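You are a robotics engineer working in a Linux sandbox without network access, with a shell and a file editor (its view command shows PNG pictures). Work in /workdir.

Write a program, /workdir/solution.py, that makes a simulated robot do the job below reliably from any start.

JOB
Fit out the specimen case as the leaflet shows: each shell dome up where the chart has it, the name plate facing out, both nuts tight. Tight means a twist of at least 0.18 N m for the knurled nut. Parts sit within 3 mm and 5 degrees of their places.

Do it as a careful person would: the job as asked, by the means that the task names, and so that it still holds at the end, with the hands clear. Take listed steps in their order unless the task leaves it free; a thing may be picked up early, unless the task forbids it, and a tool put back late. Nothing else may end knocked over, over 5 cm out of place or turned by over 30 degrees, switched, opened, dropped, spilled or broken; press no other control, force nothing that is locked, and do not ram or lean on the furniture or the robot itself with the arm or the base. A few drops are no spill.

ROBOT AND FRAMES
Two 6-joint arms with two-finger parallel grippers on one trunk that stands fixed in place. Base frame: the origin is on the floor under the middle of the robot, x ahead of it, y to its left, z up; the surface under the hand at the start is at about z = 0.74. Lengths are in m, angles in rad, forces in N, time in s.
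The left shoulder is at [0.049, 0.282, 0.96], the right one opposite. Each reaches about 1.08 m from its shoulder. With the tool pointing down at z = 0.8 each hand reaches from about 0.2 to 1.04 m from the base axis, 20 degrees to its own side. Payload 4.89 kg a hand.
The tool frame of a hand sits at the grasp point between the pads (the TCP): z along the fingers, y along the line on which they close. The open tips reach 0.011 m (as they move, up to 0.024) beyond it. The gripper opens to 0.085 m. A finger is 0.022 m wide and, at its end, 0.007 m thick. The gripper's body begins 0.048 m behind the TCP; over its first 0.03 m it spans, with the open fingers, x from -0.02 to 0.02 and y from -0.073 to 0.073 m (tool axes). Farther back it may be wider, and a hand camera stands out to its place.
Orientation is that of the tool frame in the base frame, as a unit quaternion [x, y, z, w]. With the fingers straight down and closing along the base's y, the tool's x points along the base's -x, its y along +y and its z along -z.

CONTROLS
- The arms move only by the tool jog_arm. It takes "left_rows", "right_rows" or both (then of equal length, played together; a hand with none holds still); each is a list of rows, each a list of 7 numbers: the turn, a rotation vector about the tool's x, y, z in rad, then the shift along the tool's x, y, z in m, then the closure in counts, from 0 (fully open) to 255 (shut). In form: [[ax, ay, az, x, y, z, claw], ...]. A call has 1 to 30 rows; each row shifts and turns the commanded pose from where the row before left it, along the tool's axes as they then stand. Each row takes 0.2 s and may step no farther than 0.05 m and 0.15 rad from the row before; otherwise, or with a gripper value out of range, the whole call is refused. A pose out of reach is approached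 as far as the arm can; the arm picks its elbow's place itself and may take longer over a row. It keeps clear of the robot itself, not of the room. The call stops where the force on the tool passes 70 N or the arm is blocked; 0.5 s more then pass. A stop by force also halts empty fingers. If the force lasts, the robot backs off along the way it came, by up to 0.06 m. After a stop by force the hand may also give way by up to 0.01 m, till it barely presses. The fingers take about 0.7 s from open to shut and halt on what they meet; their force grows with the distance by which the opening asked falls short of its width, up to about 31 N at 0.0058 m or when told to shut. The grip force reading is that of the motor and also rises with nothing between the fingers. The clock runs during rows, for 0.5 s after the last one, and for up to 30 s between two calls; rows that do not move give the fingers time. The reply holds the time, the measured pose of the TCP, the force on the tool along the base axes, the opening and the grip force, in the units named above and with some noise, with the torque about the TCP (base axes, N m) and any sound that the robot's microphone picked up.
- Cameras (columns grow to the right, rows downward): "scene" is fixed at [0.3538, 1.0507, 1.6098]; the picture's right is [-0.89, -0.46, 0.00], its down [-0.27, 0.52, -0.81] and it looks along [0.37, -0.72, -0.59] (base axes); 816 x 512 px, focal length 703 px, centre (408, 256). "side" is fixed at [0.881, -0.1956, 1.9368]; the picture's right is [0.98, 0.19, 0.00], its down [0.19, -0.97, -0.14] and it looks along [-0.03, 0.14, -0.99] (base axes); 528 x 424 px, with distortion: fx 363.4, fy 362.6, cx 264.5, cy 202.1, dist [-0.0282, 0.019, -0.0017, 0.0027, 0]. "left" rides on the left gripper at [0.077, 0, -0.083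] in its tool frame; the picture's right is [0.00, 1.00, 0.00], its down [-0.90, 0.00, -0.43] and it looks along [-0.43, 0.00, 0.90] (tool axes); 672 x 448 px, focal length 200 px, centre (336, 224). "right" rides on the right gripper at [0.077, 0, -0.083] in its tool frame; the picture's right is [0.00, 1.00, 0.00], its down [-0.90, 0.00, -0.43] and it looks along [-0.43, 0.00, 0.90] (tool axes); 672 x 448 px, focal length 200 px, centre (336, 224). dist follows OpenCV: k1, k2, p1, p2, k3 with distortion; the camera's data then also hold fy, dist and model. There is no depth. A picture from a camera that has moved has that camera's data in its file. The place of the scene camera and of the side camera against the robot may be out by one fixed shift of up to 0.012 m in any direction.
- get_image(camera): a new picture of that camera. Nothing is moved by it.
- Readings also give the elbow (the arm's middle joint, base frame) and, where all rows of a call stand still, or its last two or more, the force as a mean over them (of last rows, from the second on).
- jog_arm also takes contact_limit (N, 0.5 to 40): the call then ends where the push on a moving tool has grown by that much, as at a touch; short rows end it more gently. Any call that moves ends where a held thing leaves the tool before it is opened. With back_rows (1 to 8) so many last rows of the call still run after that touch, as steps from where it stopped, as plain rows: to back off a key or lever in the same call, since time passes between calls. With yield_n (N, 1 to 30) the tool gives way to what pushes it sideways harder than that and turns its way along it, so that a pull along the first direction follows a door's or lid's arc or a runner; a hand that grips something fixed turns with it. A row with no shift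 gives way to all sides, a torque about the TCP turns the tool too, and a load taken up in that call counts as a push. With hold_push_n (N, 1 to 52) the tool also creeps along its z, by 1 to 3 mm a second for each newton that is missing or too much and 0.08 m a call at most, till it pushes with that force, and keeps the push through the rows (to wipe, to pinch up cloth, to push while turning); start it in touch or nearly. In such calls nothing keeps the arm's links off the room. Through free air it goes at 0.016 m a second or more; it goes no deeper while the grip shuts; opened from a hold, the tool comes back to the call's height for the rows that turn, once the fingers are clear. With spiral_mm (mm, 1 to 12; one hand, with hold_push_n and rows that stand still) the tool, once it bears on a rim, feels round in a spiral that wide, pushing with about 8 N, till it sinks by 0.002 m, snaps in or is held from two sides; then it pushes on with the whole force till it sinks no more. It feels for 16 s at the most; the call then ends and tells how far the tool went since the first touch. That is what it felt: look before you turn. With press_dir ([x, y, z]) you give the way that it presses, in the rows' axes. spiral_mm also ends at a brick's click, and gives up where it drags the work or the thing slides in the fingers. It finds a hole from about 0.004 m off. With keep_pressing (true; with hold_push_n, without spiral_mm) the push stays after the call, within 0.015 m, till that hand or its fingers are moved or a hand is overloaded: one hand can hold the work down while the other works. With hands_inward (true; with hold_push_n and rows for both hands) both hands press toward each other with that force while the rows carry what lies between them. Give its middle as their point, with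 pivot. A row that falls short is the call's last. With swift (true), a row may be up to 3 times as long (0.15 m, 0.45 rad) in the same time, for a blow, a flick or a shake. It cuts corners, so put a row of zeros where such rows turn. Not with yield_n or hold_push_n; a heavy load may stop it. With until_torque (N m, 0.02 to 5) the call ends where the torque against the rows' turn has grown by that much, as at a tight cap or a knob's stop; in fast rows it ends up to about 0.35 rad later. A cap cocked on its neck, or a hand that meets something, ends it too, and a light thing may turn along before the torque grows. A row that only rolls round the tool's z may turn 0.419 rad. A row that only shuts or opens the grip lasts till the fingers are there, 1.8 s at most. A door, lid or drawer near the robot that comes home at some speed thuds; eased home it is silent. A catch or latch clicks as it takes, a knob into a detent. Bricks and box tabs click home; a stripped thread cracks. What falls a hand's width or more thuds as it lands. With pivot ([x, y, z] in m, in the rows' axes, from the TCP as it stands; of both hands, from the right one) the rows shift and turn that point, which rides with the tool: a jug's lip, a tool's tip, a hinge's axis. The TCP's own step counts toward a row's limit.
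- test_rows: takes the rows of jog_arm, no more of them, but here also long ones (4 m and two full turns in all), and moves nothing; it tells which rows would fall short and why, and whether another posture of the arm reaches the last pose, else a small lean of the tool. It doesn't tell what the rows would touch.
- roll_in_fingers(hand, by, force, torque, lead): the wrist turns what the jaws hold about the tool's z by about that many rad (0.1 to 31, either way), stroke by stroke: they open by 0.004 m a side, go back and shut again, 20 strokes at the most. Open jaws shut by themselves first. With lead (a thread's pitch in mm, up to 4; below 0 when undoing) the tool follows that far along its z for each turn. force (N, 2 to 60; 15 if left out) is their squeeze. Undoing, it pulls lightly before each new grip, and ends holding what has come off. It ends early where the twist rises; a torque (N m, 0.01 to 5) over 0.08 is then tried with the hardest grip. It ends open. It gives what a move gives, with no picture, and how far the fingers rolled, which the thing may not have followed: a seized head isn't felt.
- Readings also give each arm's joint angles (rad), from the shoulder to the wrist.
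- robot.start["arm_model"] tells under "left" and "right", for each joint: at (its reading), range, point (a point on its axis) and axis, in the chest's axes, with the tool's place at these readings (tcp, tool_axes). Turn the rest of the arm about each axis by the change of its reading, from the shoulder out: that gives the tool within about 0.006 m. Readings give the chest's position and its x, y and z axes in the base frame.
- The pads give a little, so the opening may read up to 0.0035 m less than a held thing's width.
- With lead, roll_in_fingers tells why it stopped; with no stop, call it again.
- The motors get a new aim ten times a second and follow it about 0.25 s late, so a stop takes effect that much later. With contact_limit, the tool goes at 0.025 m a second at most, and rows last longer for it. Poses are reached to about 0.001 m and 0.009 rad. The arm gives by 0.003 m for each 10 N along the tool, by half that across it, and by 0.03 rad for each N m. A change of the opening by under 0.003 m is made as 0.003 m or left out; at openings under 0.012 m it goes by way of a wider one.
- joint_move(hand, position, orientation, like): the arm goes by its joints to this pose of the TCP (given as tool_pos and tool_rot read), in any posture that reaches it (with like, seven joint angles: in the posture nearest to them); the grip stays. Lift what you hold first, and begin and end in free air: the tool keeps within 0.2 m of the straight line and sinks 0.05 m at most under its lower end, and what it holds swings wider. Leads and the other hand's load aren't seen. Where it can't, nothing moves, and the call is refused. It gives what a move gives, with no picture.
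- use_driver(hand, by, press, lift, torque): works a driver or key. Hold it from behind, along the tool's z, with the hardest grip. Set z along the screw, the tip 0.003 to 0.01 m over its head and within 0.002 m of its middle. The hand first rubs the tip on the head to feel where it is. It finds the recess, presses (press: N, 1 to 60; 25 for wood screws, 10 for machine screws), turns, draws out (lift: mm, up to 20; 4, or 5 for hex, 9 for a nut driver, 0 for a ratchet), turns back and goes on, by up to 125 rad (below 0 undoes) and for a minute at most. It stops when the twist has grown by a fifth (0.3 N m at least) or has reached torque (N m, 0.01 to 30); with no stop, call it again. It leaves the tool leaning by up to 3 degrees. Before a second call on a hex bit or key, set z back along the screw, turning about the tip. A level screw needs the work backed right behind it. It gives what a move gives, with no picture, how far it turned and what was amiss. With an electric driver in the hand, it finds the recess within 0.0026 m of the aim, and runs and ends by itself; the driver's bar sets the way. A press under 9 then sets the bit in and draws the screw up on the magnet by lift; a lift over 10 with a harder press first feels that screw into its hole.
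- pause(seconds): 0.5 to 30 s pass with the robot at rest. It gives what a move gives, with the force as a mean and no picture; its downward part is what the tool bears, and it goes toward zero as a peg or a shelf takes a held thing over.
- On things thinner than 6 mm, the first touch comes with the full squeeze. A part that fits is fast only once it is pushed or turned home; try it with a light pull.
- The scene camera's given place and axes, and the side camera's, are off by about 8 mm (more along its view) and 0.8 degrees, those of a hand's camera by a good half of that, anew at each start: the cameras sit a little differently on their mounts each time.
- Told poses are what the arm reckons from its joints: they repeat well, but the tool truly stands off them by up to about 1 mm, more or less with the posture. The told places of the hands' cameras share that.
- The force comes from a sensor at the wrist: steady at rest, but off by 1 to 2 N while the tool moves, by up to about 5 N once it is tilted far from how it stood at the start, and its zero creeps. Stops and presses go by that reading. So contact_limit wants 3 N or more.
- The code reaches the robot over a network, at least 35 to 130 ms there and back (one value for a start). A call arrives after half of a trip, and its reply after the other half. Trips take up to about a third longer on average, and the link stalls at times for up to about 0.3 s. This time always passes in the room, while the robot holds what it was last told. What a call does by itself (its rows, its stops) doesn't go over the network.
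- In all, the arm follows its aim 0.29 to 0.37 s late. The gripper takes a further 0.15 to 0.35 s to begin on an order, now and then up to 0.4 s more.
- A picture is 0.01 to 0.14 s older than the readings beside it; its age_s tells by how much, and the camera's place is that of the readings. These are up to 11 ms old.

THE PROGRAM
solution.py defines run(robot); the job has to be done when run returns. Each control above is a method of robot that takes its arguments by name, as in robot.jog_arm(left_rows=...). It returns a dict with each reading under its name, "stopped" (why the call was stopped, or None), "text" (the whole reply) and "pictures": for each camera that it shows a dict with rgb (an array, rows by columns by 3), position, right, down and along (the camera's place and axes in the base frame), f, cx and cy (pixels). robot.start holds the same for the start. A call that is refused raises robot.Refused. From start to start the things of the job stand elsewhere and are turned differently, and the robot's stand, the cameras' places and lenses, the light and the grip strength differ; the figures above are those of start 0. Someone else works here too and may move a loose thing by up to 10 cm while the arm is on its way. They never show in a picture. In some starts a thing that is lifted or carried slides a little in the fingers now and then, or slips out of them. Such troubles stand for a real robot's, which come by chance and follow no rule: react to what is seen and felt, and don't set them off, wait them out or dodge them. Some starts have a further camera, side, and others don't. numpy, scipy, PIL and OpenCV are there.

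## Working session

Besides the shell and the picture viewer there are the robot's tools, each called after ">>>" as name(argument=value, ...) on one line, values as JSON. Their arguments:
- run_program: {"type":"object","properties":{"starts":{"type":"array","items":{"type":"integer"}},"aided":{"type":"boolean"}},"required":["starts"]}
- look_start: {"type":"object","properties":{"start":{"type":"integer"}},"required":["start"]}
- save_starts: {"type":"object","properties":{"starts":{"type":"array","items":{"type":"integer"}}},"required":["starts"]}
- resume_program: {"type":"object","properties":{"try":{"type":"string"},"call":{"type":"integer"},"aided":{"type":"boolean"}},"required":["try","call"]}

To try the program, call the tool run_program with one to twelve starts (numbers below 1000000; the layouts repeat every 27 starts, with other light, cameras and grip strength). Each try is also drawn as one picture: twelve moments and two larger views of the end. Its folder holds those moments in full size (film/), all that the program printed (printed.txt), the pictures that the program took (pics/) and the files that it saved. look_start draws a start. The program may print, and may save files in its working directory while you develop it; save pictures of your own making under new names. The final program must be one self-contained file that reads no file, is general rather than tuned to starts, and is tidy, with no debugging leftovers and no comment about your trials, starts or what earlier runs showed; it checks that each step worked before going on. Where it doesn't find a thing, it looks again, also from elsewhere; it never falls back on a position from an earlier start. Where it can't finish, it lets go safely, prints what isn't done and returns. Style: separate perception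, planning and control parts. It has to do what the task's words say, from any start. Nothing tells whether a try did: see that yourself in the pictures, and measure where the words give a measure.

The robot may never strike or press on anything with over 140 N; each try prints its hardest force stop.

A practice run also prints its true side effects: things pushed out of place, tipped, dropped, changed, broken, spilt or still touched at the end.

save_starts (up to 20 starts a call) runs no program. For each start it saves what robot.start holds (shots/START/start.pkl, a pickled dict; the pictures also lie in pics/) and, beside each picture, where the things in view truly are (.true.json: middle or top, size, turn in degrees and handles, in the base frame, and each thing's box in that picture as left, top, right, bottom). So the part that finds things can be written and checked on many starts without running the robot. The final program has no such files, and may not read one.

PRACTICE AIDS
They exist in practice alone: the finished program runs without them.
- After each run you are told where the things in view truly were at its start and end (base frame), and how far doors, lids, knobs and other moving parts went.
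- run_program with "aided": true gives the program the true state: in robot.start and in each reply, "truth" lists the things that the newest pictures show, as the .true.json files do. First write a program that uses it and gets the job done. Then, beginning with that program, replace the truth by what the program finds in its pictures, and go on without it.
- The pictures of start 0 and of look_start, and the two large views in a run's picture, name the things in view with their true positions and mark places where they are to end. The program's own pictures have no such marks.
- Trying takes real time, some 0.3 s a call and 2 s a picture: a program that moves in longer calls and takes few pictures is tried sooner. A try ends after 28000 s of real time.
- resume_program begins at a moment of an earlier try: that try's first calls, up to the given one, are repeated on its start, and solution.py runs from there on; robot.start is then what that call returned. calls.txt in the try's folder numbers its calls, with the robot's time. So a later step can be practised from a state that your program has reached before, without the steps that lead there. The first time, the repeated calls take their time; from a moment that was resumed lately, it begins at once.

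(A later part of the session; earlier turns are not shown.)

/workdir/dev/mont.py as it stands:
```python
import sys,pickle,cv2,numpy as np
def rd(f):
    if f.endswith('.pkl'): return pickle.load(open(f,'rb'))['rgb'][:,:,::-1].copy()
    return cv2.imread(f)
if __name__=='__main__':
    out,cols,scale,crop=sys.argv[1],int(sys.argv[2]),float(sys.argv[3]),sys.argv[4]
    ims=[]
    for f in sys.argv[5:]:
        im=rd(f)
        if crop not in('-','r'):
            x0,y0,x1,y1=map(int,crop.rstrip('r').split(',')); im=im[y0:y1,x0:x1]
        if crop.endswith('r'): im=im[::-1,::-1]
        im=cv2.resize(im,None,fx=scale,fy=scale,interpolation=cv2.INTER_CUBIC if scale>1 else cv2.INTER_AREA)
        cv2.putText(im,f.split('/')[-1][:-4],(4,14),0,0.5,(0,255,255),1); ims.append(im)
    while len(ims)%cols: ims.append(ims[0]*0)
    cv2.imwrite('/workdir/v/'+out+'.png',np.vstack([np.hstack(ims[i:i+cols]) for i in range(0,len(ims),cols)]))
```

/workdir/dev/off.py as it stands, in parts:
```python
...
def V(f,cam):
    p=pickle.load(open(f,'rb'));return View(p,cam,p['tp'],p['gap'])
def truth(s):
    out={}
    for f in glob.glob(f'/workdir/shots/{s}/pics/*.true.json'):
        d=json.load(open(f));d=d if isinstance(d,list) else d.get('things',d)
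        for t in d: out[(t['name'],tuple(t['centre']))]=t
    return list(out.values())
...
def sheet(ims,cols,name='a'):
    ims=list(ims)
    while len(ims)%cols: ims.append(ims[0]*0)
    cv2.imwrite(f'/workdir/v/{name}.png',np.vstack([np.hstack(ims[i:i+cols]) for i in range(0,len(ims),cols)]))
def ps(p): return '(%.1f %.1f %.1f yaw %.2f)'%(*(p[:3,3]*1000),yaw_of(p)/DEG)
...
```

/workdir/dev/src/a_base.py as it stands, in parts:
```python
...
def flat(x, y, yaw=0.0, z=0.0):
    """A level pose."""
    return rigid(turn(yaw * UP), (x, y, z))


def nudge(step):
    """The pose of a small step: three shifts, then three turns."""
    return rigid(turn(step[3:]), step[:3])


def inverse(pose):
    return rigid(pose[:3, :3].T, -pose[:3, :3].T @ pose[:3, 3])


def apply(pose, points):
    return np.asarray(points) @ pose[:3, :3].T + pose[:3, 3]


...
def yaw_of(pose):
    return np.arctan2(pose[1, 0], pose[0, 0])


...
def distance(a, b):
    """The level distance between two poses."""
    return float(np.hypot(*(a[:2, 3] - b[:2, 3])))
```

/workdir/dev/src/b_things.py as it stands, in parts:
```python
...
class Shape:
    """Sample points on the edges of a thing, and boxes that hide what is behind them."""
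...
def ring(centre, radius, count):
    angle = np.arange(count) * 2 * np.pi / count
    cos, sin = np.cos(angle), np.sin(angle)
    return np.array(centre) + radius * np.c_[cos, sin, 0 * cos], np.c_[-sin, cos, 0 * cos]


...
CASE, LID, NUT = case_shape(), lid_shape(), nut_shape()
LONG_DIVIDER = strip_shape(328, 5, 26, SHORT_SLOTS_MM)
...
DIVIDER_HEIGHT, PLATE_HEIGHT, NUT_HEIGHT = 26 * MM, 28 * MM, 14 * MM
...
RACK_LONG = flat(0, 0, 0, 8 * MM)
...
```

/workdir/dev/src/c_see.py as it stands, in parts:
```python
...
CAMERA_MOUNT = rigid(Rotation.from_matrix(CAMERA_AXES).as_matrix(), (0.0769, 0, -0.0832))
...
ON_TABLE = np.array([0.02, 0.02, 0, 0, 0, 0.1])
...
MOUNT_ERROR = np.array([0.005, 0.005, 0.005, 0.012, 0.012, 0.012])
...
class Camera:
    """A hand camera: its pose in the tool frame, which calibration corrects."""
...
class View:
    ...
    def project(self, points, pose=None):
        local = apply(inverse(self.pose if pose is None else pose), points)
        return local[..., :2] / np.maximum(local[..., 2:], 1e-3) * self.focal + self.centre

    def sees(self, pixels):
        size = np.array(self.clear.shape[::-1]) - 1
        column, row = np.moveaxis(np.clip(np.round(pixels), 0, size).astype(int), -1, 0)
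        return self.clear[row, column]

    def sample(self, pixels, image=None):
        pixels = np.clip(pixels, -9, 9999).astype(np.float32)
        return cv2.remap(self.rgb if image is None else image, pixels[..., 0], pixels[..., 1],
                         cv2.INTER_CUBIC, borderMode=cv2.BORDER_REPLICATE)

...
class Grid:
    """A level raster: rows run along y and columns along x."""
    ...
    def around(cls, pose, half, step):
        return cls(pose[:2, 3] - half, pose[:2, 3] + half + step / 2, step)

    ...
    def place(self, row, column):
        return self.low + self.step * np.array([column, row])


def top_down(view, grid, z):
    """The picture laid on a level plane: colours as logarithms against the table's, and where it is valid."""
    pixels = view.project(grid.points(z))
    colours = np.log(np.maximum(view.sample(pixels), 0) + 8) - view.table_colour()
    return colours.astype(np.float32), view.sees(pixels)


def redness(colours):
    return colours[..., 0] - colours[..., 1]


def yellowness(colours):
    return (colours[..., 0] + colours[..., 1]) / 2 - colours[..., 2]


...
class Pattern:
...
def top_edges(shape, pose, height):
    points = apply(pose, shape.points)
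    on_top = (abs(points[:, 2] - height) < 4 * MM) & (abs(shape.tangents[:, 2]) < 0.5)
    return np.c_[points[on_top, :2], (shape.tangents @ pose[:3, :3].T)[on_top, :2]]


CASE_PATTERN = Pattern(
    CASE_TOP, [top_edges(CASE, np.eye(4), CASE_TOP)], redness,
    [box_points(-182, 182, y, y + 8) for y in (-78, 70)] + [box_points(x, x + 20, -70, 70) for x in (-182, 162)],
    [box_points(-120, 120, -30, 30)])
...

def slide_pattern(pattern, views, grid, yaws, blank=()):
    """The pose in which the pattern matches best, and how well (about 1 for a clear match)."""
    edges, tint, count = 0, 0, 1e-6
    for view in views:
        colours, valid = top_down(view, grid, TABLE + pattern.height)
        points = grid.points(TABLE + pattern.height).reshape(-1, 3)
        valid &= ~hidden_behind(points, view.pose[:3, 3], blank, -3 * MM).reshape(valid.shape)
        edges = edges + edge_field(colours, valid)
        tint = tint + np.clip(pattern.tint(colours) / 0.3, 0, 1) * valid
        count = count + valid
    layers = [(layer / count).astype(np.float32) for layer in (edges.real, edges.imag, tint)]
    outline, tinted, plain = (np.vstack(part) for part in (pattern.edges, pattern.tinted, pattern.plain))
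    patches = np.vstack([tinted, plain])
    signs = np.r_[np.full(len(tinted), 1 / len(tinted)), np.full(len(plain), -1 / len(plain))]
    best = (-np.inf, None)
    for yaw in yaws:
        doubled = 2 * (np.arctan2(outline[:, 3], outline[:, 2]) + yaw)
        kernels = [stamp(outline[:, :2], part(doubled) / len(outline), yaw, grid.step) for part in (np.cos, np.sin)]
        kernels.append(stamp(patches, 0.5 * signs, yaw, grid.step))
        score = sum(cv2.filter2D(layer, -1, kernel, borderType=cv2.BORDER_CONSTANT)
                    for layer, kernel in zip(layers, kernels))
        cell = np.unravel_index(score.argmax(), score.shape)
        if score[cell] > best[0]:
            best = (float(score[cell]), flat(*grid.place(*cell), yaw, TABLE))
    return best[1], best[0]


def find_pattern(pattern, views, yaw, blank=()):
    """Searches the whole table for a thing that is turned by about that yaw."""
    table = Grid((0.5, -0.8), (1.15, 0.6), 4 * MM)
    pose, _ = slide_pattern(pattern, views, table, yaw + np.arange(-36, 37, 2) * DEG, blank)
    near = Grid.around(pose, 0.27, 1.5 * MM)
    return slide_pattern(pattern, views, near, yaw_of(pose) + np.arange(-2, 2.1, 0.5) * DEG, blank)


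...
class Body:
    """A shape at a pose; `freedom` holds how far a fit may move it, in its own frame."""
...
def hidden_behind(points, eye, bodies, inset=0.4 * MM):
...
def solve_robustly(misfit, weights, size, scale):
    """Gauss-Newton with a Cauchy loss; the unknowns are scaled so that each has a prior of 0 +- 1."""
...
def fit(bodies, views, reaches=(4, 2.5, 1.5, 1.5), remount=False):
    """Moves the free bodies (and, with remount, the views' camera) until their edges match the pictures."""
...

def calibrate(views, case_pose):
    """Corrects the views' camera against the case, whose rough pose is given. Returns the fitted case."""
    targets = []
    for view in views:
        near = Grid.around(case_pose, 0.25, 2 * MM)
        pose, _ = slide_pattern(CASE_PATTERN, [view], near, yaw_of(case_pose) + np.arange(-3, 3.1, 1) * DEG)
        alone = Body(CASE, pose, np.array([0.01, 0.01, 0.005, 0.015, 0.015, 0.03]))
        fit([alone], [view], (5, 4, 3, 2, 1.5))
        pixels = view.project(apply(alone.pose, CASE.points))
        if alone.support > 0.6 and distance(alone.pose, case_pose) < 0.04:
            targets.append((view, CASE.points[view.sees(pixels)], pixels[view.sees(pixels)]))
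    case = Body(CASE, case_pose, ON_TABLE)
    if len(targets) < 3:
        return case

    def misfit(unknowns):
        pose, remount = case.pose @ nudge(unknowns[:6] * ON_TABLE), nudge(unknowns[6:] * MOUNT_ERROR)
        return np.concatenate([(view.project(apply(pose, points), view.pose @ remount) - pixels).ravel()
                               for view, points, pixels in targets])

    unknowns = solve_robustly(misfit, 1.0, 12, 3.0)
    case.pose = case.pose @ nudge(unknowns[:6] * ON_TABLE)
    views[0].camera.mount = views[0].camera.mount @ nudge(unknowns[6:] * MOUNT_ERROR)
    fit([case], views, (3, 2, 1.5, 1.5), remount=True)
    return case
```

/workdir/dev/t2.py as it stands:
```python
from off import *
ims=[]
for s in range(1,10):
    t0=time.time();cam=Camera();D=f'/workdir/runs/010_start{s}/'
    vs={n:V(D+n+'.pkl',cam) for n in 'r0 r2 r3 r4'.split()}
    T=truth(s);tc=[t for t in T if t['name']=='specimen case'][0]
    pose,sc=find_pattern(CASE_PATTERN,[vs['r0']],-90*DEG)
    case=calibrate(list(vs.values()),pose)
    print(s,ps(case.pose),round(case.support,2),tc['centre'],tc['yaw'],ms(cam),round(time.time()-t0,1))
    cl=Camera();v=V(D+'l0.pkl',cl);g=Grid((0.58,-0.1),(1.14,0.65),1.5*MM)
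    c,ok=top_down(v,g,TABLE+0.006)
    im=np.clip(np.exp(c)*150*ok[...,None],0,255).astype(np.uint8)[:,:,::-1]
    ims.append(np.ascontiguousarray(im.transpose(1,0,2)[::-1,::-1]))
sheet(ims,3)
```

View /workdir/v/a.png

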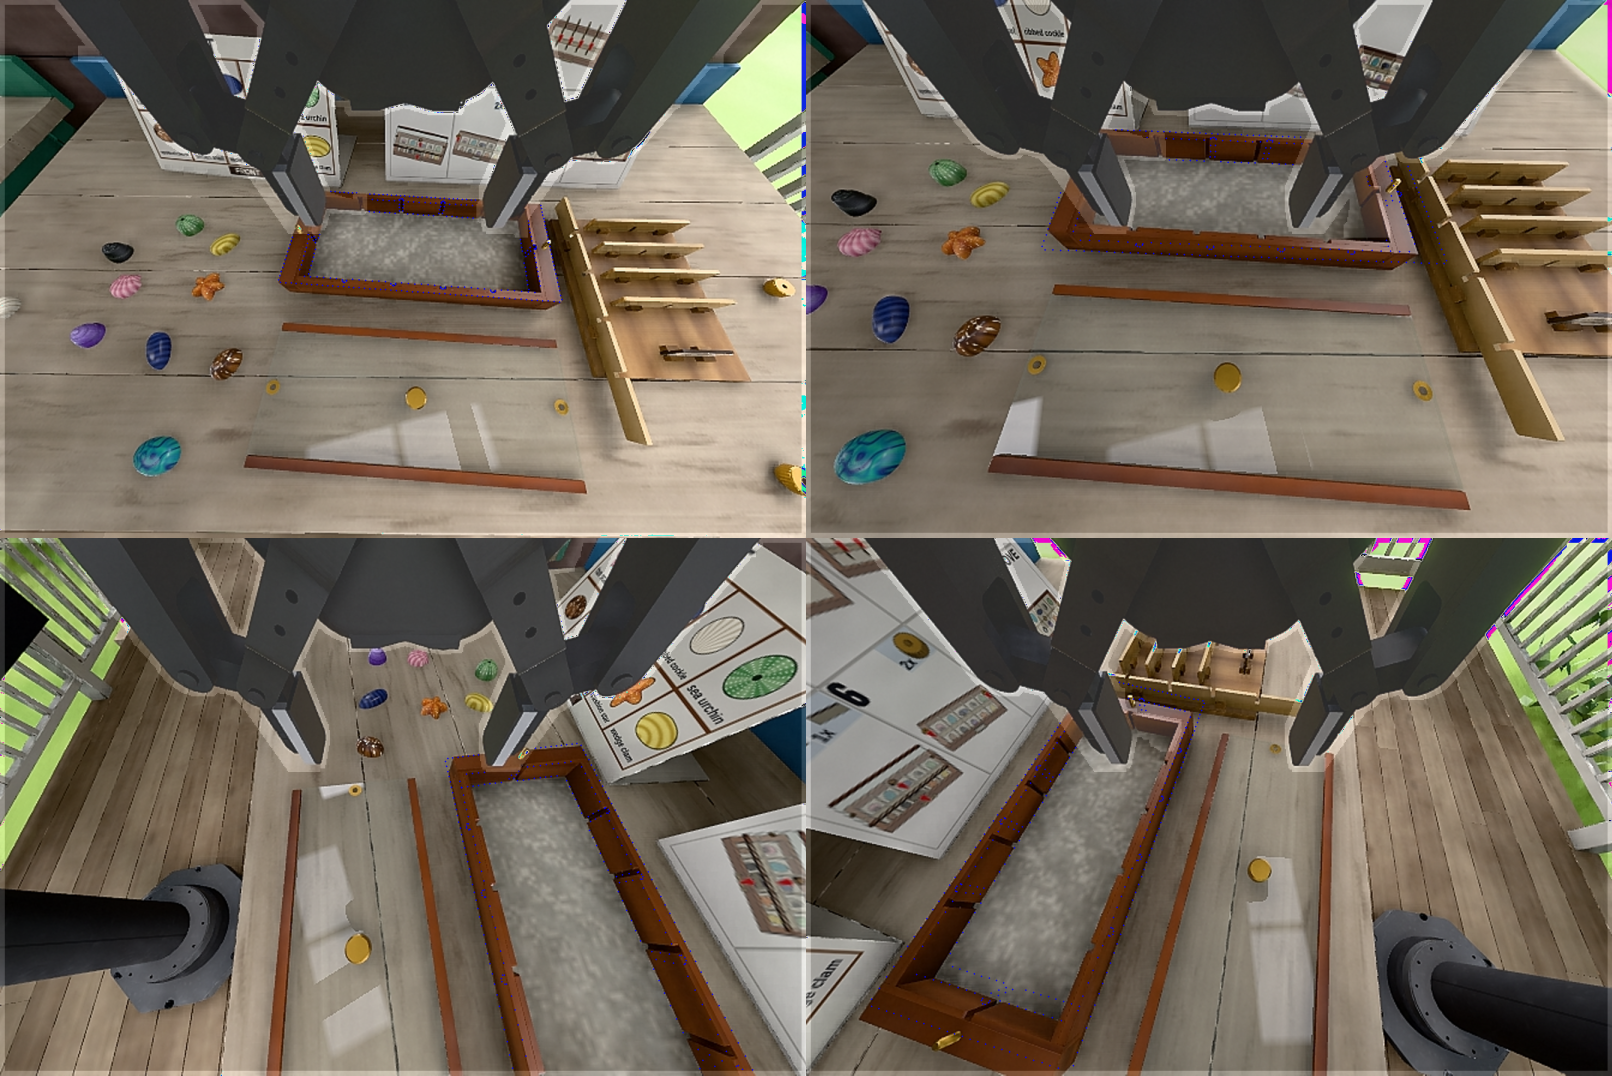

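```bash
cd /workdir/dev && python3 - <<'EOF'
s=open('src/c_see.py').read()
s=s.replace("def slide_pattern(pattern, views, grid, yaws, blank=()):","def slide_pattern(pattern, views, grid, yaws, blank=(), ground=TABLE):")
s=s.replace("colours, valid = top_down(view, grid, TABLE + pattern.height)\n        points = grid.points(TABLE + pattern.height)","colours, valid = top_down(view, grid, ground + pattern.height)\n        points = grid.points(ground + pattern.height)")
s=s.replace("flat(*grid.place(*cell), yaw, TABLE))","flat(*grid.place(*cell), yaw, ground))")
i=s.index("def calibrate(views")
s=s[:i]+'''def case_in_one_view(view, rough):
    """The case as a camera that is not calibrated shows it, or None."""
    near, yaws = Grid.around(rough, 0.25, 2 * MM), yaw_of(rough) + np.arange(-3, 3.1, 1) * DEG
    best = None
    for lift in (0, -5, 5, -10, 10):
        pose, _ = slide_pattern(CASE_PATTERN, [view], near, yaws, ground=TABLE + lift * MM)
        case = Body(CASE, pose, np.array([0.01, 0.01, 0.005, 0.015, 0.015, 0.03]))
        fit([case], [view], (5, 4, 3, 2, 1.5))
        if distance(case.pose, rough) < 0.05 and case.support > (best.support if best else 0.65):
            best = case
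        if best and best.support > 0.85:
            break
    return best


def calibrate(views, rough):
    """Corrects the views' camera against the case, whose rough pose is given. Returns the fitted case."""
    camera, case, targets = views[0].camera, Body(CASE, rough, ON_TABLE), {}

    def misfit(unknowns):
        pose, mount = rough @ nudge(unknowns[:6] * ON_TABLE), CAMERA_MOUNT @ nudge(unknowns[6:] * MOUNT_ERROR)
        return np.concatenate([(view.project(apply(pose, points), view.tool @ mount) - pixels).ravel()
                               for view, (points, pixels) in targets.items()])

    for view in views + views:
        alone = view not in targets and case_in_one_view(view, case.pose)
        if alone:
            pixels = view.project(apply(alone.pose, CASE.points))
            targets[view] = CASE.points[view.sees(pixels)], pixels[view.sees(pixels)]
            unknowns = solve_robustly(misfit, 0.01, 12, 3.0)
            case.pose = rough @ nudge(unknowns[:6] * ON_TABLE)
            camera.mount = CAMERA_MOUNT @ nudge(unknowns[6:] * MOUNT_ERROR)
    if len(targets) >= 3:
        fit([case], views, (3, 2, 1.5, 1.5), remount=True)
    return case


'''
open('src/c_see.py','w').write(s)
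EOF
python3 t2.py; cat > t4.py <<'EOF'
from off import *
names='fan scallop,young paua,rock mussel,ribbed cockle,sea urchin,spotted cowrie,turban snail,violet snail,cushion star'.split(',')
F={n:[] for n in names};ims=[]
for s in range(1,10):
    D=f'/workdir/runs/010_start{s}/';cl=Camera();T=truth(s)
    for vn in('l0','l1','l2'):
      v=V(D+vn+'.pkl',cl)
      for t in T:
        if t['name'] in F:
            g=Grid.around(flat(*t['centre'][:2]),0.035,0.001);c,ok=top_down(v,g,TABLE+0.008)
            if ok.mean()<0.99: continue
            d=np.linalg.norm(c,axis=2);d=cv2.GaussianBlur(np.minimum(d,0.8),(0,0),6);d[:22]=0;d[-22:]=0;d[:,:22]=0;d[:,-22:]=0;r,k=np.unravel_index(d.argmax(),d.shape)
            y,x=np.mgrid[:c.shape[0],:c.shape[1]];m=np.hypot(y-r,x-k)<11
            q=np.log(np.exp(c[m]).mean(0));F[t['name']].append([q.mean(),redness(q),yellowness(q),c[m].mean(1).std()])
for n in names:
    a=np.array(F[n]);print(n,len(a),np.round(np.median(a,0),2),np.round(np.quantile(a,.05,axis=0),2),np.round(np.quantile(a,.95,axis=0),2))
EOF
python3 t4.py
```

```text
1 (904.7 -150.8 740.0 yaw -90.13) 0.92 [0.901, -0.15, 0.767] -90.0 [-0.8  6.   2.2  3.5  0.3 -1.8] 1.1
2 (904.4 37.7 740.0 yaw -88.91) 0.92 [0.9, 0.038, 0.767] -89.0 [-1.2  1.2 -4.8 -7.1 -0.8  6.7] 1.0
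3 (917.1 0.1 740.0 yaw -90.93) 0.93 [0.913, 0.0, 0.767] -91.0 [ 4.1  3.5  3.   5.3  5.9 -3. ] 1.0
4 (898.8 -80.7 740.0 yaw -90.25) 0.93 [0.896, -0.08, 0.767] -90.0 [-1.8  0.8 -4.6 -6.5  0.9  9.9] 1.1
5 (921.9 -139.1 740.0 yaw -84.41) 0.91 [0.926, -0.141, 0.767] 95.0 [ 3.5 -0.1  3.9 -3.3  1.6  0.8] 1.1
6 (924.4 -122.3 740.0 yaw -93.18) 0.92 [0.927, -0.124, 0.767] 86.0 [  0.2   0.6  -9.9   1.9   6.  -18. ] 1.0
7 (914.3 -23.5 740.0 yaw -90.57) 0.81 [0.911, -0.024, 0.767] -91.0 [ -4.1   2.9  -1.6   3.6 -12.7   4.1] 2.3
8 (917.8 -109.6 740.0 yaw -88.13) 0.87 [0.914, -0.111, 0.767] -89.0 [ -2.6   4.2   4.3  -6.7   0.3 -10.3] 1.5
9 (919.4 -66.5 740.0 yaw -91.68) 0.95 [0.916, -0.066, 0.767] -92.0 [ 3.   3.7  1.2  2.4  0.  11.3] 1.1
fan scallop 21 [ 0.21  0.25 -0.09  0.13] [-0.17  0.15 -0.11  0.09] [ 0.28  0.27 -0.02  0.2 ]
young paua 17 [-0.56 -1.35 -0.94  0.33] [-0.63 -1.48 -1.02  0.24] [-0.41 -1.08 -0.78  0.38]
rock mussel 19 [-0.84 -0.27 -0.86  0.39] [-1.02 -0.34 -0.95  0.3 ] [-0.52 -0.19 -0.62  0.47]
ribbed cockle 17 [ 0.38 -0.05 -0.06  0.09] [ 0.2  -0.08 -0.09  0.05] [ 0.48 -0.03 -0.04  0.18]
sea urchin 21 [-0.35 -0.28  0.1   0.27] [-0.57 -0.35  0.04  0.17] [-0.18 -0.15  0.17  0.35]
spotted cowrie 20 [-0.72  0.21  0.36  0.51] [-0.96  0.18  0.29  0.43] [-0.48  0.26  0.53  0.61]
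turban snail 19 [-1.24 -0.06 -0.04  0.46] [-1.46 -0.12 -0.15  0.35] [-1.08 -0.01  0.22  0.6 ]
violet snail 21 [-0.33  0.21 -0.59  0.29] [-0.98  0.11 -0.92  0.19] [-0.19  0.62 -0.43  0.44]
cushion star 19 [-0.39  0.42  0.83  0.29] [-0.5   0.38  0.65  0.24] [-0.31  0.44  0.93  0.36]
```

```bash
cd /workdir/dev && ls ../runs/004_start0/*.pkl | xargs -n1 basename | tr '\n' ' '; cat > t5.py <<'EOF'
from off import *
names='fan scallop,young paua,rock mussel,ribbed cockle,sea urchin,spotted cowrie,turban snail,violet snail,cushion star'.split(',')
best={}
for s in range(1,10):
    D=f'/workdir/runs/010_start{s}/';cl=Camera();T=truth(s)
    for vn in('l1','l2'):
      v=V(D+vn+'.pkl',cl)
      for t in T:
        if t['name'] in names:
            best.setdefault(t['name'],[]).append((np.hypot(*(v.pose[:2,3]-t['centre'][:2])),s,v,t))
ims=[]
for k in range(3):
  for n in names:
    d,s,v,t=sorted(best[n],key=lambda e:e[0])[k]
    g=Grid.around(flat(*t['centre'][:2]),0.035,0.0004);c,ok=top_down(v,g,TABLE+0.004)
    im=np.clip(np.exp(c)*150,0,255).astype(np.uint8)[:176,:176,::-1].copy();cv2.putText(im,f"{s} {d*1000:.0f} y{t['yaw']}",(2,12),0,.4,(0,0,0));ims.append(im)
sheet(ims,9)
EOF
python3 t5.py
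```

```text
case0.pkl case1.pkl case2.pkl case3.pkl chart0.pkl leaf0.pkl leafa0.pkl leafa1.pkl leafa2.pkl leafb0.pkl leafb1.pkl leafb2.pkl lid0.pkl lid1.pkl lid2.pkl nut0.pkl nut1.pkl rack0.pkl rack1.pkl rack2.pkl rack3.pkl rack4.pkl shell0.pkl shell1.pkl 
```

View /workdir/v/a.png

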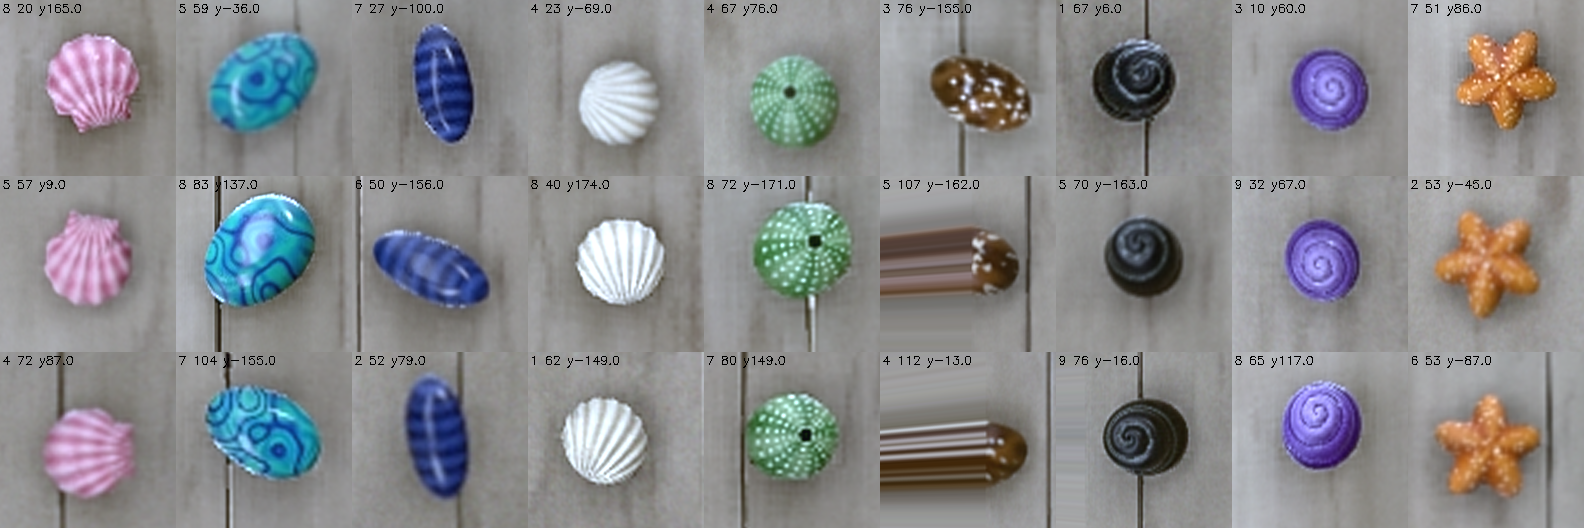

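```bash
cd /workdir && python3 dev/mont.py a 2 1.2 r runs/004_start0/{rack1,rack2,rack3,rack4,case1,nut0}.pkl
```

```text
(no output)
```

View /workdir/v/a.png

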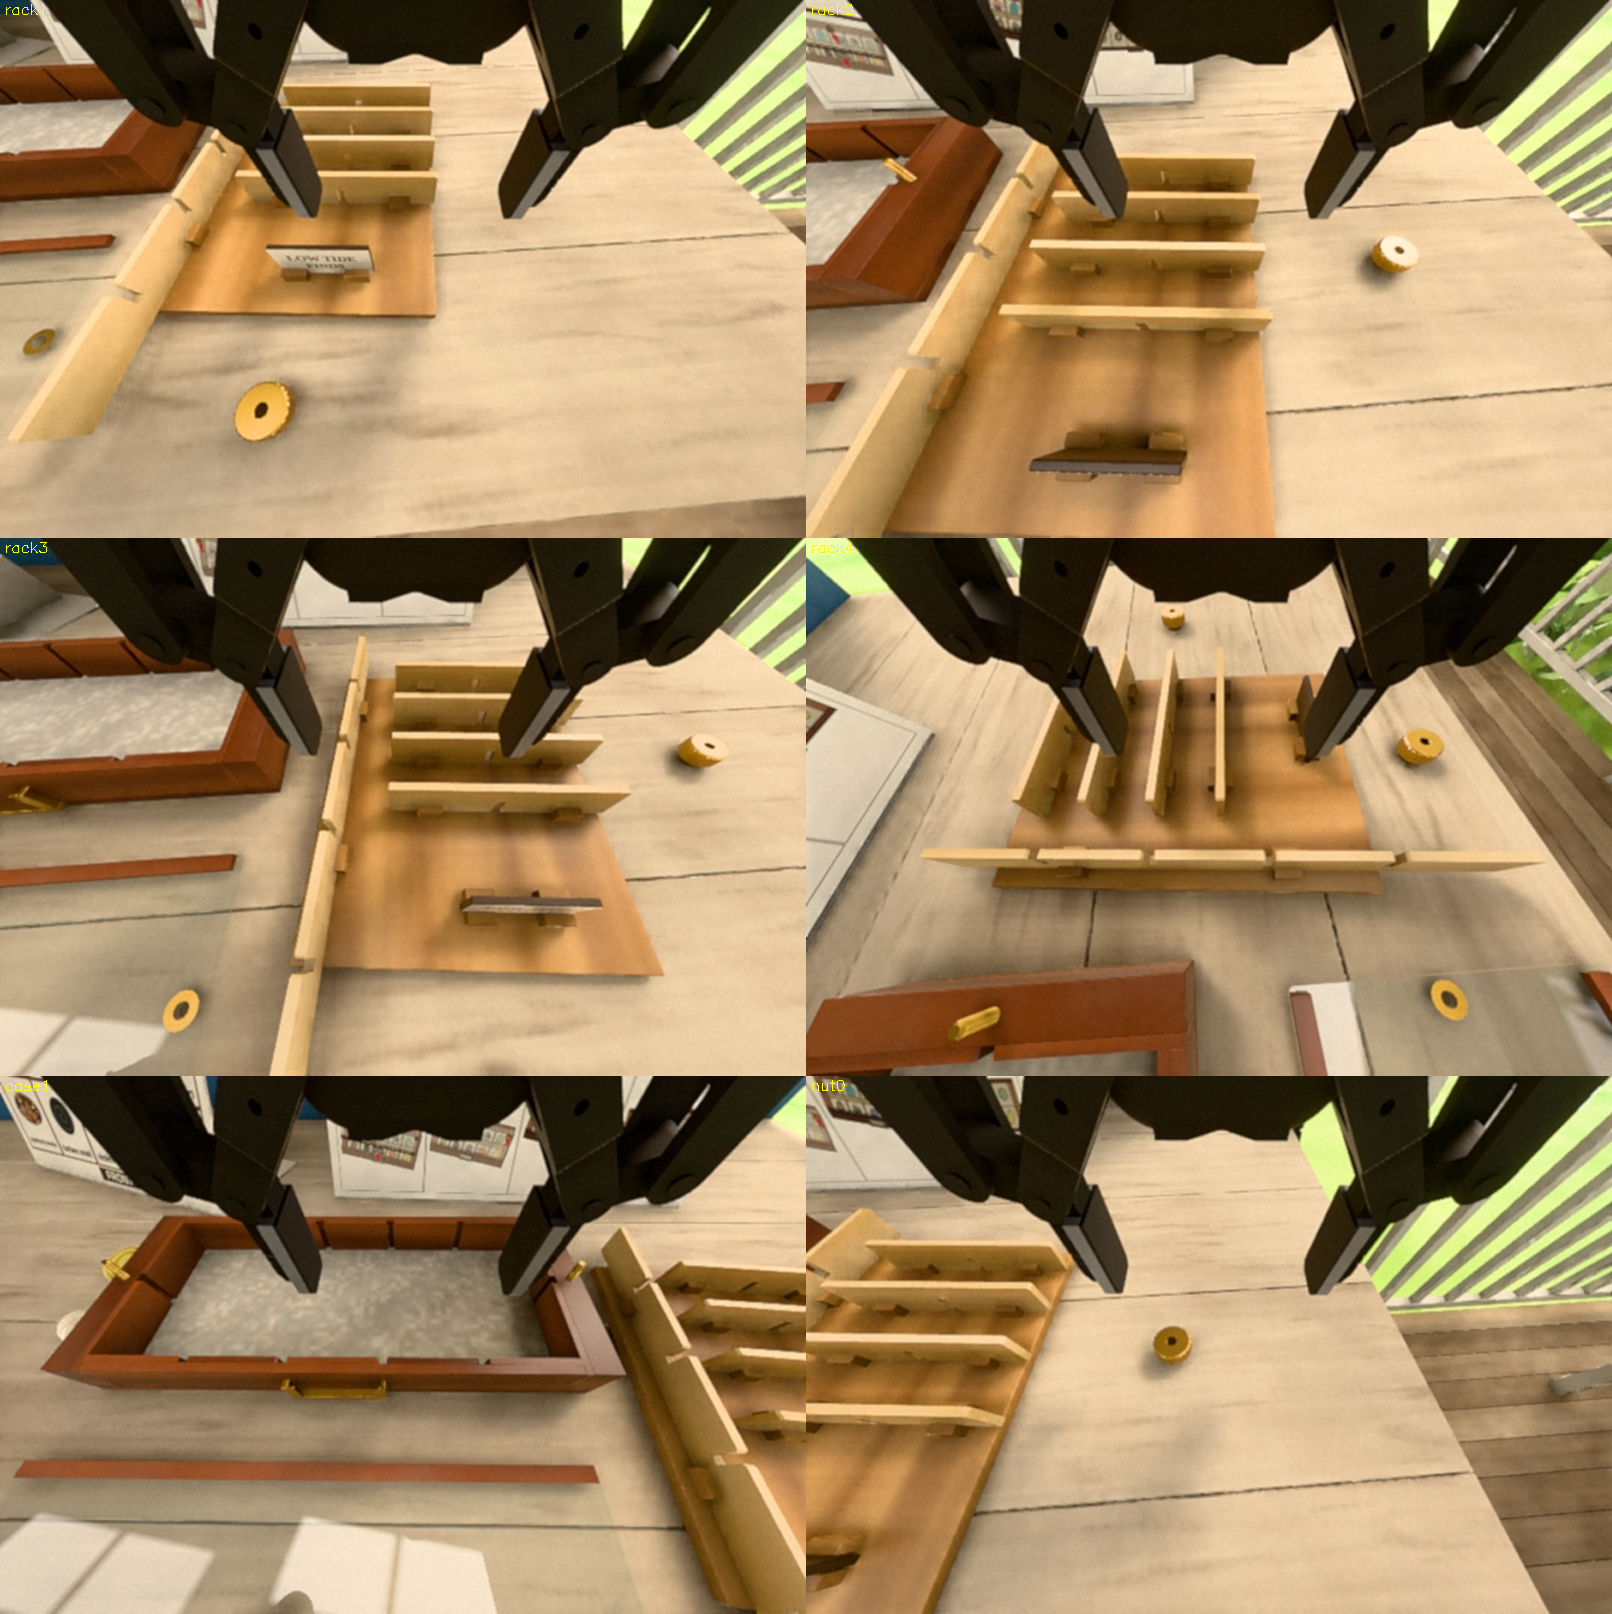

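```bash
cd /workdir/dev && cat >> src/b_things.py <<'EOF'
@dataclass(frozen=True)
class Shell:
    """Sizes in mm; the colour is lightness, redness and yellowness against the table."""
    name: str
    length: float
    width: float
    height: float
    colour: tuple
    arms: int = 0

    @property
    def oblong(self):
        return self.length > 1.2 * self.width

    def outline(self, scale=1.0, count=60):
        angle = np.arange(count) * 2 * np.pi / count
        swell = 0.82 + 0.20 * np.cos(self.arms * angle) if self.arms else 1.0
        return np.c_[self.length * np.cos(angle) * swell, self.width * np.sin(angle) * swell] * scale * MM / 2


SHELLS = {shell.name: shell for shell in (
    Shell("fan scallop", 36, 36, 12, (0.2, 0.25, -0.09)),
    Shell("young paua", 48, 34, 14, (-0.55, -1.3, -0.92)),
    Shell("rock mussel", 50, 24, 14, (-0.82, -0.27, -0.84)),
    Shell("ribbed cockle", 33, 33, 16, (0.36, -0.05, -0.06)),
    Shell("sea urchin", 36, 36, 21, (-0.33, -0.27, 0.1)),
    Shell("spotted cowrie", 40, 27, 19, (-0.7, 0.21, 0.38)),
    Shell("turban snail", 32, 32, 24, (-1.25, -0.06, -0.02)),
    Shell("violet snail", 31, 31, 21, (-0.42, 0.27, -0.64)),
    Shell("cushion star", 42, 42, 12, (-0.38, 0.42, 0.8), arms=5),
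    Shell("wedge clam", 44, 30, 14, (0.0, -0.02, 0.62)))}

# The chart, as seen from the front of the case: back row, then front row.
CHART = (("fan scallop", "young paua", "rock mussel", "ribbed cockle", "sea urchin"),
         ("spotted cowrie", "turban snail", "violet snail", "cushion star", "wedge clam"))


def solid(x0, x1, y0, y1, height):
    """A plain block, in mm: the room that a thing takes up."""
    return Shape(np.zeros((0, 3)), np.zeros((0, 3)), np.array([[(x0, y0, 0), (x1, y1, height)]]) * MM)


CASE_BULK = solid(-184, 184, -86, 86, 38)
LID_BULK = solid(-182, 182, -78, 78, 10)
RACK_BULK = solid(-100, 150, -180, 25, 12)


EOF
cat > src/d_shells.py <<'EOF'
# ---- Shells and nuts.


def appearance(colours):
    return np.stack([colours.mean(axis=-1), redness(colours), yellowness(colours)], axis=-1)


def disc(inner, outer, step):
    half = int(outer / step)
    radius = np.hypot(*np.mgrid[-half:half + 1, -half:half + 1]) * step
    kernel = ((radius >= inner) & (radius <= outer)).astype(np.float32)
    return kernel / kernel.sum()


def mean_over(image, kernel):
    return cv2.filter2D(image.astype(np.float32), -1, kernel, borderType=cv2.BORDER_CONSTANT)


def colour_match(looks, shell):
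    """Near 1 where the colour is the shell's, allowing for shade and for paler or deeper tints."""
    colour = np.array(shell.colour)
    spread = np.array([0.16, 0.04, 0.04]) + np.array([0.2, 0.2, 0.2]) * abs(colour) + 0.08 * np.hypot(*colour[1:])
    return np.exp(-0.25 * (((looks - colour) / spread) ** 2).sum(axis=-1))


def bare_table(looks):
    return (abs(looks[..., 0] + 0.1) < 0.35) & (abs(looks[..., 1]) < 0.06) & (abs(looks[..., 2] - 0.02) < 0.09)


def find_shells(views, shells, blank):
    """Rough places and scores of the shells that lie on the table, by name."""
    grid = Grid((0.56, -0.7), (1.12, 0.7), 2 * MM)
    core, halo = disc(0, 10 * MM, grid.step), disc(28 * MM, 35 * MM, grid.step)
    points = grid.points(TABLE + 8 * MM)
    scores, count = np.zeros((len(shells), *points.shape[:2])), 0.4
    for view in views:
        colours, valid = top_down(view, grid, TABLE + 8 * MM)
        valid &= ~hidden_behind(points.reshape(-1, 3), view.pose[:3, 3], blank, -3 * MM).reshape(valid.shape)
        looks = appearance(np.log(mean_over(np.exp(colours), core).clip(1e-3)))
        alone = mean_over(bare_table(appearance(cv2.blur(colours, (3, 3)))) & valid, halo)
        alone /= np.maximum(mean_over(valid, halo), 0.4)
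        weight = (mean_over(valid, core) > 0.95) * np.minimum(1, 0.3 / np.linalg.norm(points - view.pose[:3, 3], axis=2))
        scores += [weight * alone * ndimage.maximum_filter(colour_match(looks, shell), 3) for shell in shells]
        count = count + weight
    scores = ndimage.gaussian_filter(scores / count, (0, 2, 2))
    best = scores.max(axis=0)
    cells = np.argwhere((best == ndimage.maximum_filter(best, 25)) & (best > 0.08))
    table = ndimage.maximum_filter(scores, (1, 7, 7))[:, cells[:, 0], cells[:, 1]]
    return {shells[k].name: (flat(*grid.place(*cells[j]), 0, TABLE), table[k, j])
            for k, j in zip(*linear_sum_assignment(-table)) if table[k, j] > 0.08}


def shell_pattern(shell):
    colour = np.array(shell.colour) * (0.5, 1, 1)

    def tint(colours):
        looks = appearance(cv2.GaussianBlur(colours, (0, 0), 1.0)) * (0.5, 1, 1)
        along = looks @ colour / (colour @ colour)
        across = np.linalg.norm(looks - along[..., None] * colour, axis=-1) / np.linalg.norm(colour)
        return 0.5 * (along - 0.7 * across)

    outline = shell.outline()
    tangents = np.roll(outline, -1, axis=0) - np.roll(outline, 1, axis=0)
    return Pattern(0.3 * shell.height * MM, [np.c_[outline, tangents]], tint,
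                   [shell.outline(scale, 120) for scale in (0.6, 0.7, 0.8, 0.87, 0.94)],
                   [shell.outline(scale, 120) for scale in (1.06, 1.13, 1.2)])


def locate_shell(view, shell, rough, radius):
    """The pose of a shell that lies within that radius of the rough one, and the score of the match."""
    pattern, ground = shell_pattern(shell), rough[2, 3]
    period = 360 / shell.arms if shell.arms else 180 if shell.oblong else 1
    grid = Grid.around(rough, radius + 32 * MM, 1.2 * MM)
    pose, _ = slide_pattern(pattern, [view], grid, np.arange(0, period, 8) * DEG, ground=ground)
    yaws = yaw_of(pose) + np.arange(-6, 6.1, 1.5) * DEG if period > 1 else [0]
    return slide_pattern(pattern, [view], Grid.around(pose, 36 * MM, 0.5 * MM), yaws, ground=ground)


NUT_PATTERN = Pattern(
    NUT_HEIGHT, [top_edges(NUT, np.eye(4), NUT_HEIGHT)], yellowness,
    [ring((0, 0, 0), radius * MM, 40)[0][:, :2] for radius in (6, 8, 10, 12)],
    [ring((0, 0, 0), radius * MM, 60)[0][:, :2] for radius in (22, 26)])


def find_nut(views, grid, blank):
    """The clearest nut on the table within the grid, or None."""
    pose, score = slide_pattern(NUT_PATTERN, views, grid, [0], blank)
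    nut = Body(NUT, pose, ROUND_ON_TABLE)
    fit([nut], views, (2.5, 1.5, 1.5))
    print(ps(pose), round(score, 2), nut.support, nut.seen)
    return nut if score > 0.5 and nut.support > 0.5 else None


EOF
cat > t6.py <<'EOF'
from off import *
ims=[]
for s in range(1,10):
    t0=time.time();cam=Camera();D=f'/workdir/runs/010_start{s}/'
    vs={n:V(D+n+'.pkl',cam) for n in 'r0 r1 r2 r3 r4 r5'.split()};T=truth(s)
    pose,sc=find_pattern(CASE_PATTERN,[vs['r0']],-90*DEG)
    case=calibrate([vs[n] for n in 'r0 r1 r2 r3 r4'.split()],pose)
    lp,ls=find_pattern(LID_PATTERN,[vs['r0']],-90*DEG,[case]);rp,rs=find_pattern(RACK_PATTERN,[vs['r1'],vs['r5']],0,[case])
    blank=[Body(CASE_BULK,case.pose),Body(LID_BULK,lp),Body(RACK_BULK,rp),Body(LONG_DIVIDER,rp@RACK_LONG)]
    cl=Camera();L=[V(D+n+'.pkl',cl) for n in('l0','l1','l2')]
    t0=time.time();F=find_shells(L+[vs['r0'],vs['r3']],list(SHELLS.values()),blank)
    out=[]
    for n in SHELLS:
        t=[t for t in T if t['name']==n]
        out.append(n[:2]+n.split()[1][:2]+':'+('--' if n not in F else '%.2f/%s'%(F[n][1],round(1000*np.hypot(*(F[n][0][:2,3]-t[0]['centre'][:2]))) if t else '?')))
    print(s,ps(case.pose),' '.join(out),round(time.time()-t0,1))
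    for k in range(3):
        n=find_nut([vs['r0'],vs['r1'],vs['r5']],Grid((0.58,-0.8),(1.1,0.2),1.5*MM),blank)
        if n: blank.append(Body(solid(-15,15,-15,15,14),n.pose))
EOF
python3 t6.py
```

```text
1 (904.9 -150.5 740.0 yaw -89.96) fasc:0.85/7 yopa:0.49/13 romu:0.83/3 rico:0.89/4 seur:0.64/17 spco:0.75/6 tusn:0.47/2 visn:0.57/9 cust:0.86/2 wecl:0.77/? 1.2
(679.0 -462.5 740.0 yaw 0.00) 1.12 0.75 144
(718.0 -149.0 740.0 yaw 0.00) 0.81 0.5555555555555556 144
(689.5 142.0 740.0 yaw 0.00) 0.67 0.5 48
2 (904.2 37.8 740.0 yaw -88.85) fasc:0.86/2 yopa:0.60/8 romu:0.70/3 rico:0.77/10 seur:0.68/9 spco:0.71/7 tusn:0.44/8 visn:0.72/5 cust:0.76/4 wecl:0.75/? 1.1
(779.5 -414.5 740.0 yaw 0.00) 1.2 0.7708333333333334 144
(689.5 -311.0 740.0 yaw 0.00) 1.1 0.7638888888888888 144
(718.0 52.0 740.0 yaw 0.00) 1.03 0.625 48
3 (916.8 0.5 740.0 yaw -90.77) fasc:0.78/4 yopa:0.79/4 romu:0.68/9 rico:0.75/6 seur:0.73/10 spco:0.76/9 tusn:0.55/12 visn:0.65/6 cust:0.83/2 wecl:0.74/? 1.1
(679.0 -296.0 740.0 yaw 0.00) 1.13 0.8263888888888888 144
(703.0 -383.0 740.0 yaw 0.00) 1.08 0.7708333333333334 144
(709.0 -3.5 740.0 yaw 0.00) 0.94 0.5733333333333334 75
4 (898.8 -80.6 740.0 yaw -90.20) fasc:0.86/1 yopa:0.71/4 romu:0.75/1 rico:0.89/4 seur:0.74/13 spco:0.72/10 tusn:0.63/5 visn:0.71/5 cust:0.82/4 wecl:0.80/? 1.1
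(691.0 -461.0 740.0 yaw 0.00) 1.09 0.7569444444444444 144
(730.0 -551.0 740.0 yaw 0.00) 1.06 0.7014925373134329 134
(709.0 -45.5 740.0 yaw 0.00) 0.8 0.4583333333333333 96
5 (921.2 -140.3 740.0 yaw -84.78) fasc:0.89/4 yopa:0.79/1 romu:0.74/4 rico:0.85/5 seur:0.75/5 spco:0.76/7 tusn:0.74/3 visn:0.65/7 cust:0.76/4 wecl:0.80/? 1.1
(632.5 -516.5 740.0 yaw 0.00) 1.11 0.7083333333333334 48
(689.5 -671.0 740.0 yaw 0.00) 1.07 0.8214285714285714 84
(713.5 -126.5 740.0 yaw 0.00) 0.78 0.4791666666666667 144
6 (923.9 -123.7 740.0 yaw -93.66) fasc:0.87/6 yopa:0.66/9 romu:0.69/7 rico:0.87/5 seur:0.62/18 spco:0.71/1 tusn:0.68/12 visn:0.59/8 cust:0.81/4 wecl:0.80/? 1.0
(649.0 -516.5 740.0 yaw 0.00) 1.04 0.7766990291262136 103
(724.0 -114.5 740.0 yaw 0.00) 0.77 0.5625 144
(866.5 -642.5 740.0 yaw 0.00) 0.74 0.7847222222222222 144
7 (914.4 -23.8 740.0 yaw -90.69) fasc:0.67/10 yopa:0.59/10 romu:0.77/1 rico:0.75/9 seur:0.69/10 spco:0.73/4 tusn:0.58/12 visn:0.73/12 cust:0.80/9 wecl:0.75/? 1.2
(713.5 -36.5 740.0 yaw 0.00) 0.89 0.4895833333333333 96
(713.5 -36.5 740.0 yaw 0.00) 0.89 0.4895833333333333 96
(713.5 -36.5 740.0 yaw 0.00) 0.89 0.4895833333333333 96
8 (917.5 -111.1 740.0 yaw -88.65) fasc:0.82/6 yopa:0.72/6 romu:0.66/4 rico:0.88/8 seur:0.61/10 spco:0.73/10 tusn:0.64/6 visn:0.78/5 cust:0.62/4 wecl:0.76/? 1.2
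(716.5 -606.5 740.0 yaw 0.00) 1.15 0.8333333333333334 96
(641.5 -425.0 740.0 yaw 0.00) 1.0 0.5729166666666666 96
(715.0 -99.5 740.0 yaw 0.00) 0.85 0.4774774774774775 111
9 (919.4 -66.4 740.0 yaw -91.64) fasc:0.84/3 yopa:0.65/11 romu:0.75/6 rico:0.84/2 seur:0.69/6 spco:0.73/7 tusn:0.78/2 visn:0.62/7 cust:0.85/3 wecl:0.79/? 1.2
(656.5 -332.0 740.0 yaw 0.00) 1.03 0.5517241379310345 116
(791.5 -582.5 740.0 yaw 0.00) 0.98 0.9051094890510949 137
(712.0 -57.5 740.0 yaw 0.00) 0.78 0.53125 96
```

```bash
cd /workdir/dev && df -h . | tail -1; ls ../runs/010_start1/pics | head -4; head -5 ../runs/010_start1/calls.txt | cut -c1-200
python3 - <<'EOF'
s=open('src/b_things.py').read()
s=s.replace("LID_BULK = solid(-182, 182, -78, 78, 10)","LID_BULK = solid(-182, 182, -78, 78, 25)")
s=s.replace("RACK_BULK = solid(-100, 150, -180, 25, 12)","RACK_BULK = solid(-100, 150, -180, 25, 12)\nNUT_BULK = solid(-13, 13, -13, 13, 16)")
open('src/b_things.py','w').write(s)
s=open('src/d_shells.py').read()
i=s.index("def find_nut(")
s=s[:i]+'''def find_nuts(views, blank):
    """Rough places of what looks like a nut on the table, the likeliest first."""
    grid, blank, places = Grid((0.58, -0.85), (1.08, 0.45), 1.5 * MM), list(blank), []
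    for _ in range(4):
        pose, score = slide_pattern(NUT_PATTERN, views, grid, [0], blank)
        if score < 0.5:
            break
        places.append(pose)
        blank.append(Body(NUT_BULK, pose))
    return places


def holder_score(view, case_pose):
    """How plainly the brass holder shows on the wall at -y of that pose; None if that wall isn't in view."""
    eye = apply(inverse(case_pose), view.pose[:3, 3])
    holder = np.array([(x, -84, z) for x in (-32, -30, 30, 32) for z in np.arange(10, 25, 2)]) * MM
    wall = np.array([(x, -79.5, z) for x in (-60, -50, 50, 60) for z in np.arange(10, 25, 2)]) * MM
    pixels = [view.project(apply(case_pose, points)) for points in (holder, wall)]
    if eye[1] > -0.12 or min(view.sees(p).mean() for p in pixels) < 0.9:
        return None
    on_holder, on_wall = (redness(np.log(np.maximum(view.sample(p[None]), 0) + 8)).mean() for p in pixels)
    return float(on_wall - on_holder)


'''
open('src/d_shells.py','w').write(s)
EOF
cat > t7.py <<'EOF'
from off import *
for s in range(1,10):
    t0=time.time();cam=Camera();D=f'/workdir/runs/010_start{s}/'
    vs={n:V(D+n+'.pkl',cam) for n in 'r0 r1 r2 r3 r4 r5'.split()};T=truth(s)
    pose,sc=find_pattern(CASE_PATTERN,[vs['r0']],-90*DEG)
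    case=calibrate([vs[n] for n in 'r0 r1 r2 r3 r4'.split()],pose)
    lp,ls=find_pattern(LID_PATTERN,[vs['r0']],-90*DEG,[case]);rp,rs=find_pattern(RACK_PATTERN,[vs['r1'],vs['r5']],0,[case])
    blank=[Body(CASE_BULK,case.pose),Body(LID_BULK,lp),Body(RACK_BULK,rp),Body(LONG_DIVIDER,rp@RACK_LONG)]
    print(s,[holder_score(v,case.pose) and round(holder_score(v,case.pose),2) for v in vs.values()],[ps(p) for p in find_nuts([vs['r0'],vs['r1'],vs['r5']],blank)])
EOF
python3 t7.py
```

```text
/dev/vda        252G  2.0G   80G   3% /
000_left.json
000_left.png
000_right.json
000_right.png
1 2.3 s jog_arm
2 4.2 s jog_arm
3 4.3 s get_image
4 4.4 s get_image
5 5.7 s jog_arm
1 [0.23, -0.0, 0.29, None, 0.2, 0.03] ['(679.0 -461.5 740.0 yaw 0.00)', '(689.5 141.5 740.0 yaw 0.00)', '(824.5 141.5 740.0 yaw 0.00)', '(679.0 165.5 740.0 yaw 0.00)']
2 [0.17, None, 0.23, 0.12, None, None] ['(779.5 -415.0 740.0 yaw 0.00)', '(689.5 -311.5 740.0 yaw 0.00)', '(949.0 303.5 740.0 yaw 0.00)', '(665.5 273.5 740.0 yaw 0.00)']
3 [0.18, -0.18, 0.27, 0.19, None, None] ['(679.0 -295.0 740.0 yaw 0.00)', '(703.0 -382.0 740.0 yaw 0.00)', '(926.5 428.0 740.0 yaw 0.00)', '(881.5 233.0 740.0 yaw 0.00)']
4 [0.17, 0.01, 0.27, 0.18, 0.19, 0.02] ['(691.0 -461.5 740.0 yaw 0.00)', '(730.0 -551.5 740.0 yaw 0.00)', '(895.0 194.0 740.0 yaw 0.00)', '(971.5 288.5 740.0 yaw 0.00)']
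5 [0.23, 0.12, 0.07, 0.22, 0.29, 0.05] ['(632.5 -515.5 740.0 yaw 0.00)', '(689.5 -671.5 740.0 yaw 0.00)', '(716.5 174.5 740.0 yaw 0.00)', '(955.0 257.0 740.0 yaw 0.00)']
6 [0.13, 0.22, -0.01, 0.2, 0.23, 0.14] ['(649.0 -517.0 740.0 yaw 0.00)', '(866.5 -643.0 740.0 yaw 0.00)', '(919.0 173.0 740.0 yaw 0.00)', '(763.0 110.0 740.0 yaw 0.00)']
7 [0.28, 0.07, 0.31, 0.23, 0.22, None] ['(620.5 -376.0 740.0 yaw 0.00)', '(710.5 192.5 740.0 yaw 0.00)', '(902.5 -539.5 740.0 yaw 0.00)', '(898.0 281.0 740.0 yaw 0.00)']
8 [0.23, 0.01, 0.27, 0.22, 0.25, 0.12] ['(716.5 -607.0 740.0 yaw 0.00)', '(641.5 -425.5 740.0 yaw 0.00)', '(749.5 233.0 740.0 yaw 0.00)', '(935.5 108.5 740.0 yaw 0.00)']
9 [0.19, -0.21, 0.27, 0.21, 0.22, None] ['(656.5 -332.5 740.0 yaw 0.00)', '(791.5 -583.0 740.0 yaw 0.00)', '(679.0 189.5 740.0 yaw 0.00)', '(908.5 323.0 740.0 yaw 0.00)']
```

```bash
cd /workdir/dev && cat > t8.py <<'EOF'
from off import *
ims=[]
for s in (1,2,5,6,7,8):
    t0=time.time();cam=Camera();D=f'/workdir/runs/010_start{s}/'
    vs={n:V(D+n+'.pkl',cam) for n in 'r0 r1 r2 r3 r4 r5'.split()};T=truth(s)
    pose,sc=find_pattern(CASE_PATTERN,[vs['r0']],-90*DEG)
    case=calibrate([vs[n] for n in 'r0 r1 r2 r3 r4'.split()],pose)
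    for n in('r0','r2','r3','r4'):
        X,Z=np.meshgrid(np.arange(-70,70,.4),np.arange(45,-10,-.4));P=np.dstack([X,X*0-84,Z])*MM
        ims.append(np.clip(vs[n].sample(vs[n].project(apply(case.pose,P)))*1.3,0,255).astype(np.uint8)[:,:,::-1])
sheet(ims,4)
EOF
python3 t8.py
```

```text
(no output)
```

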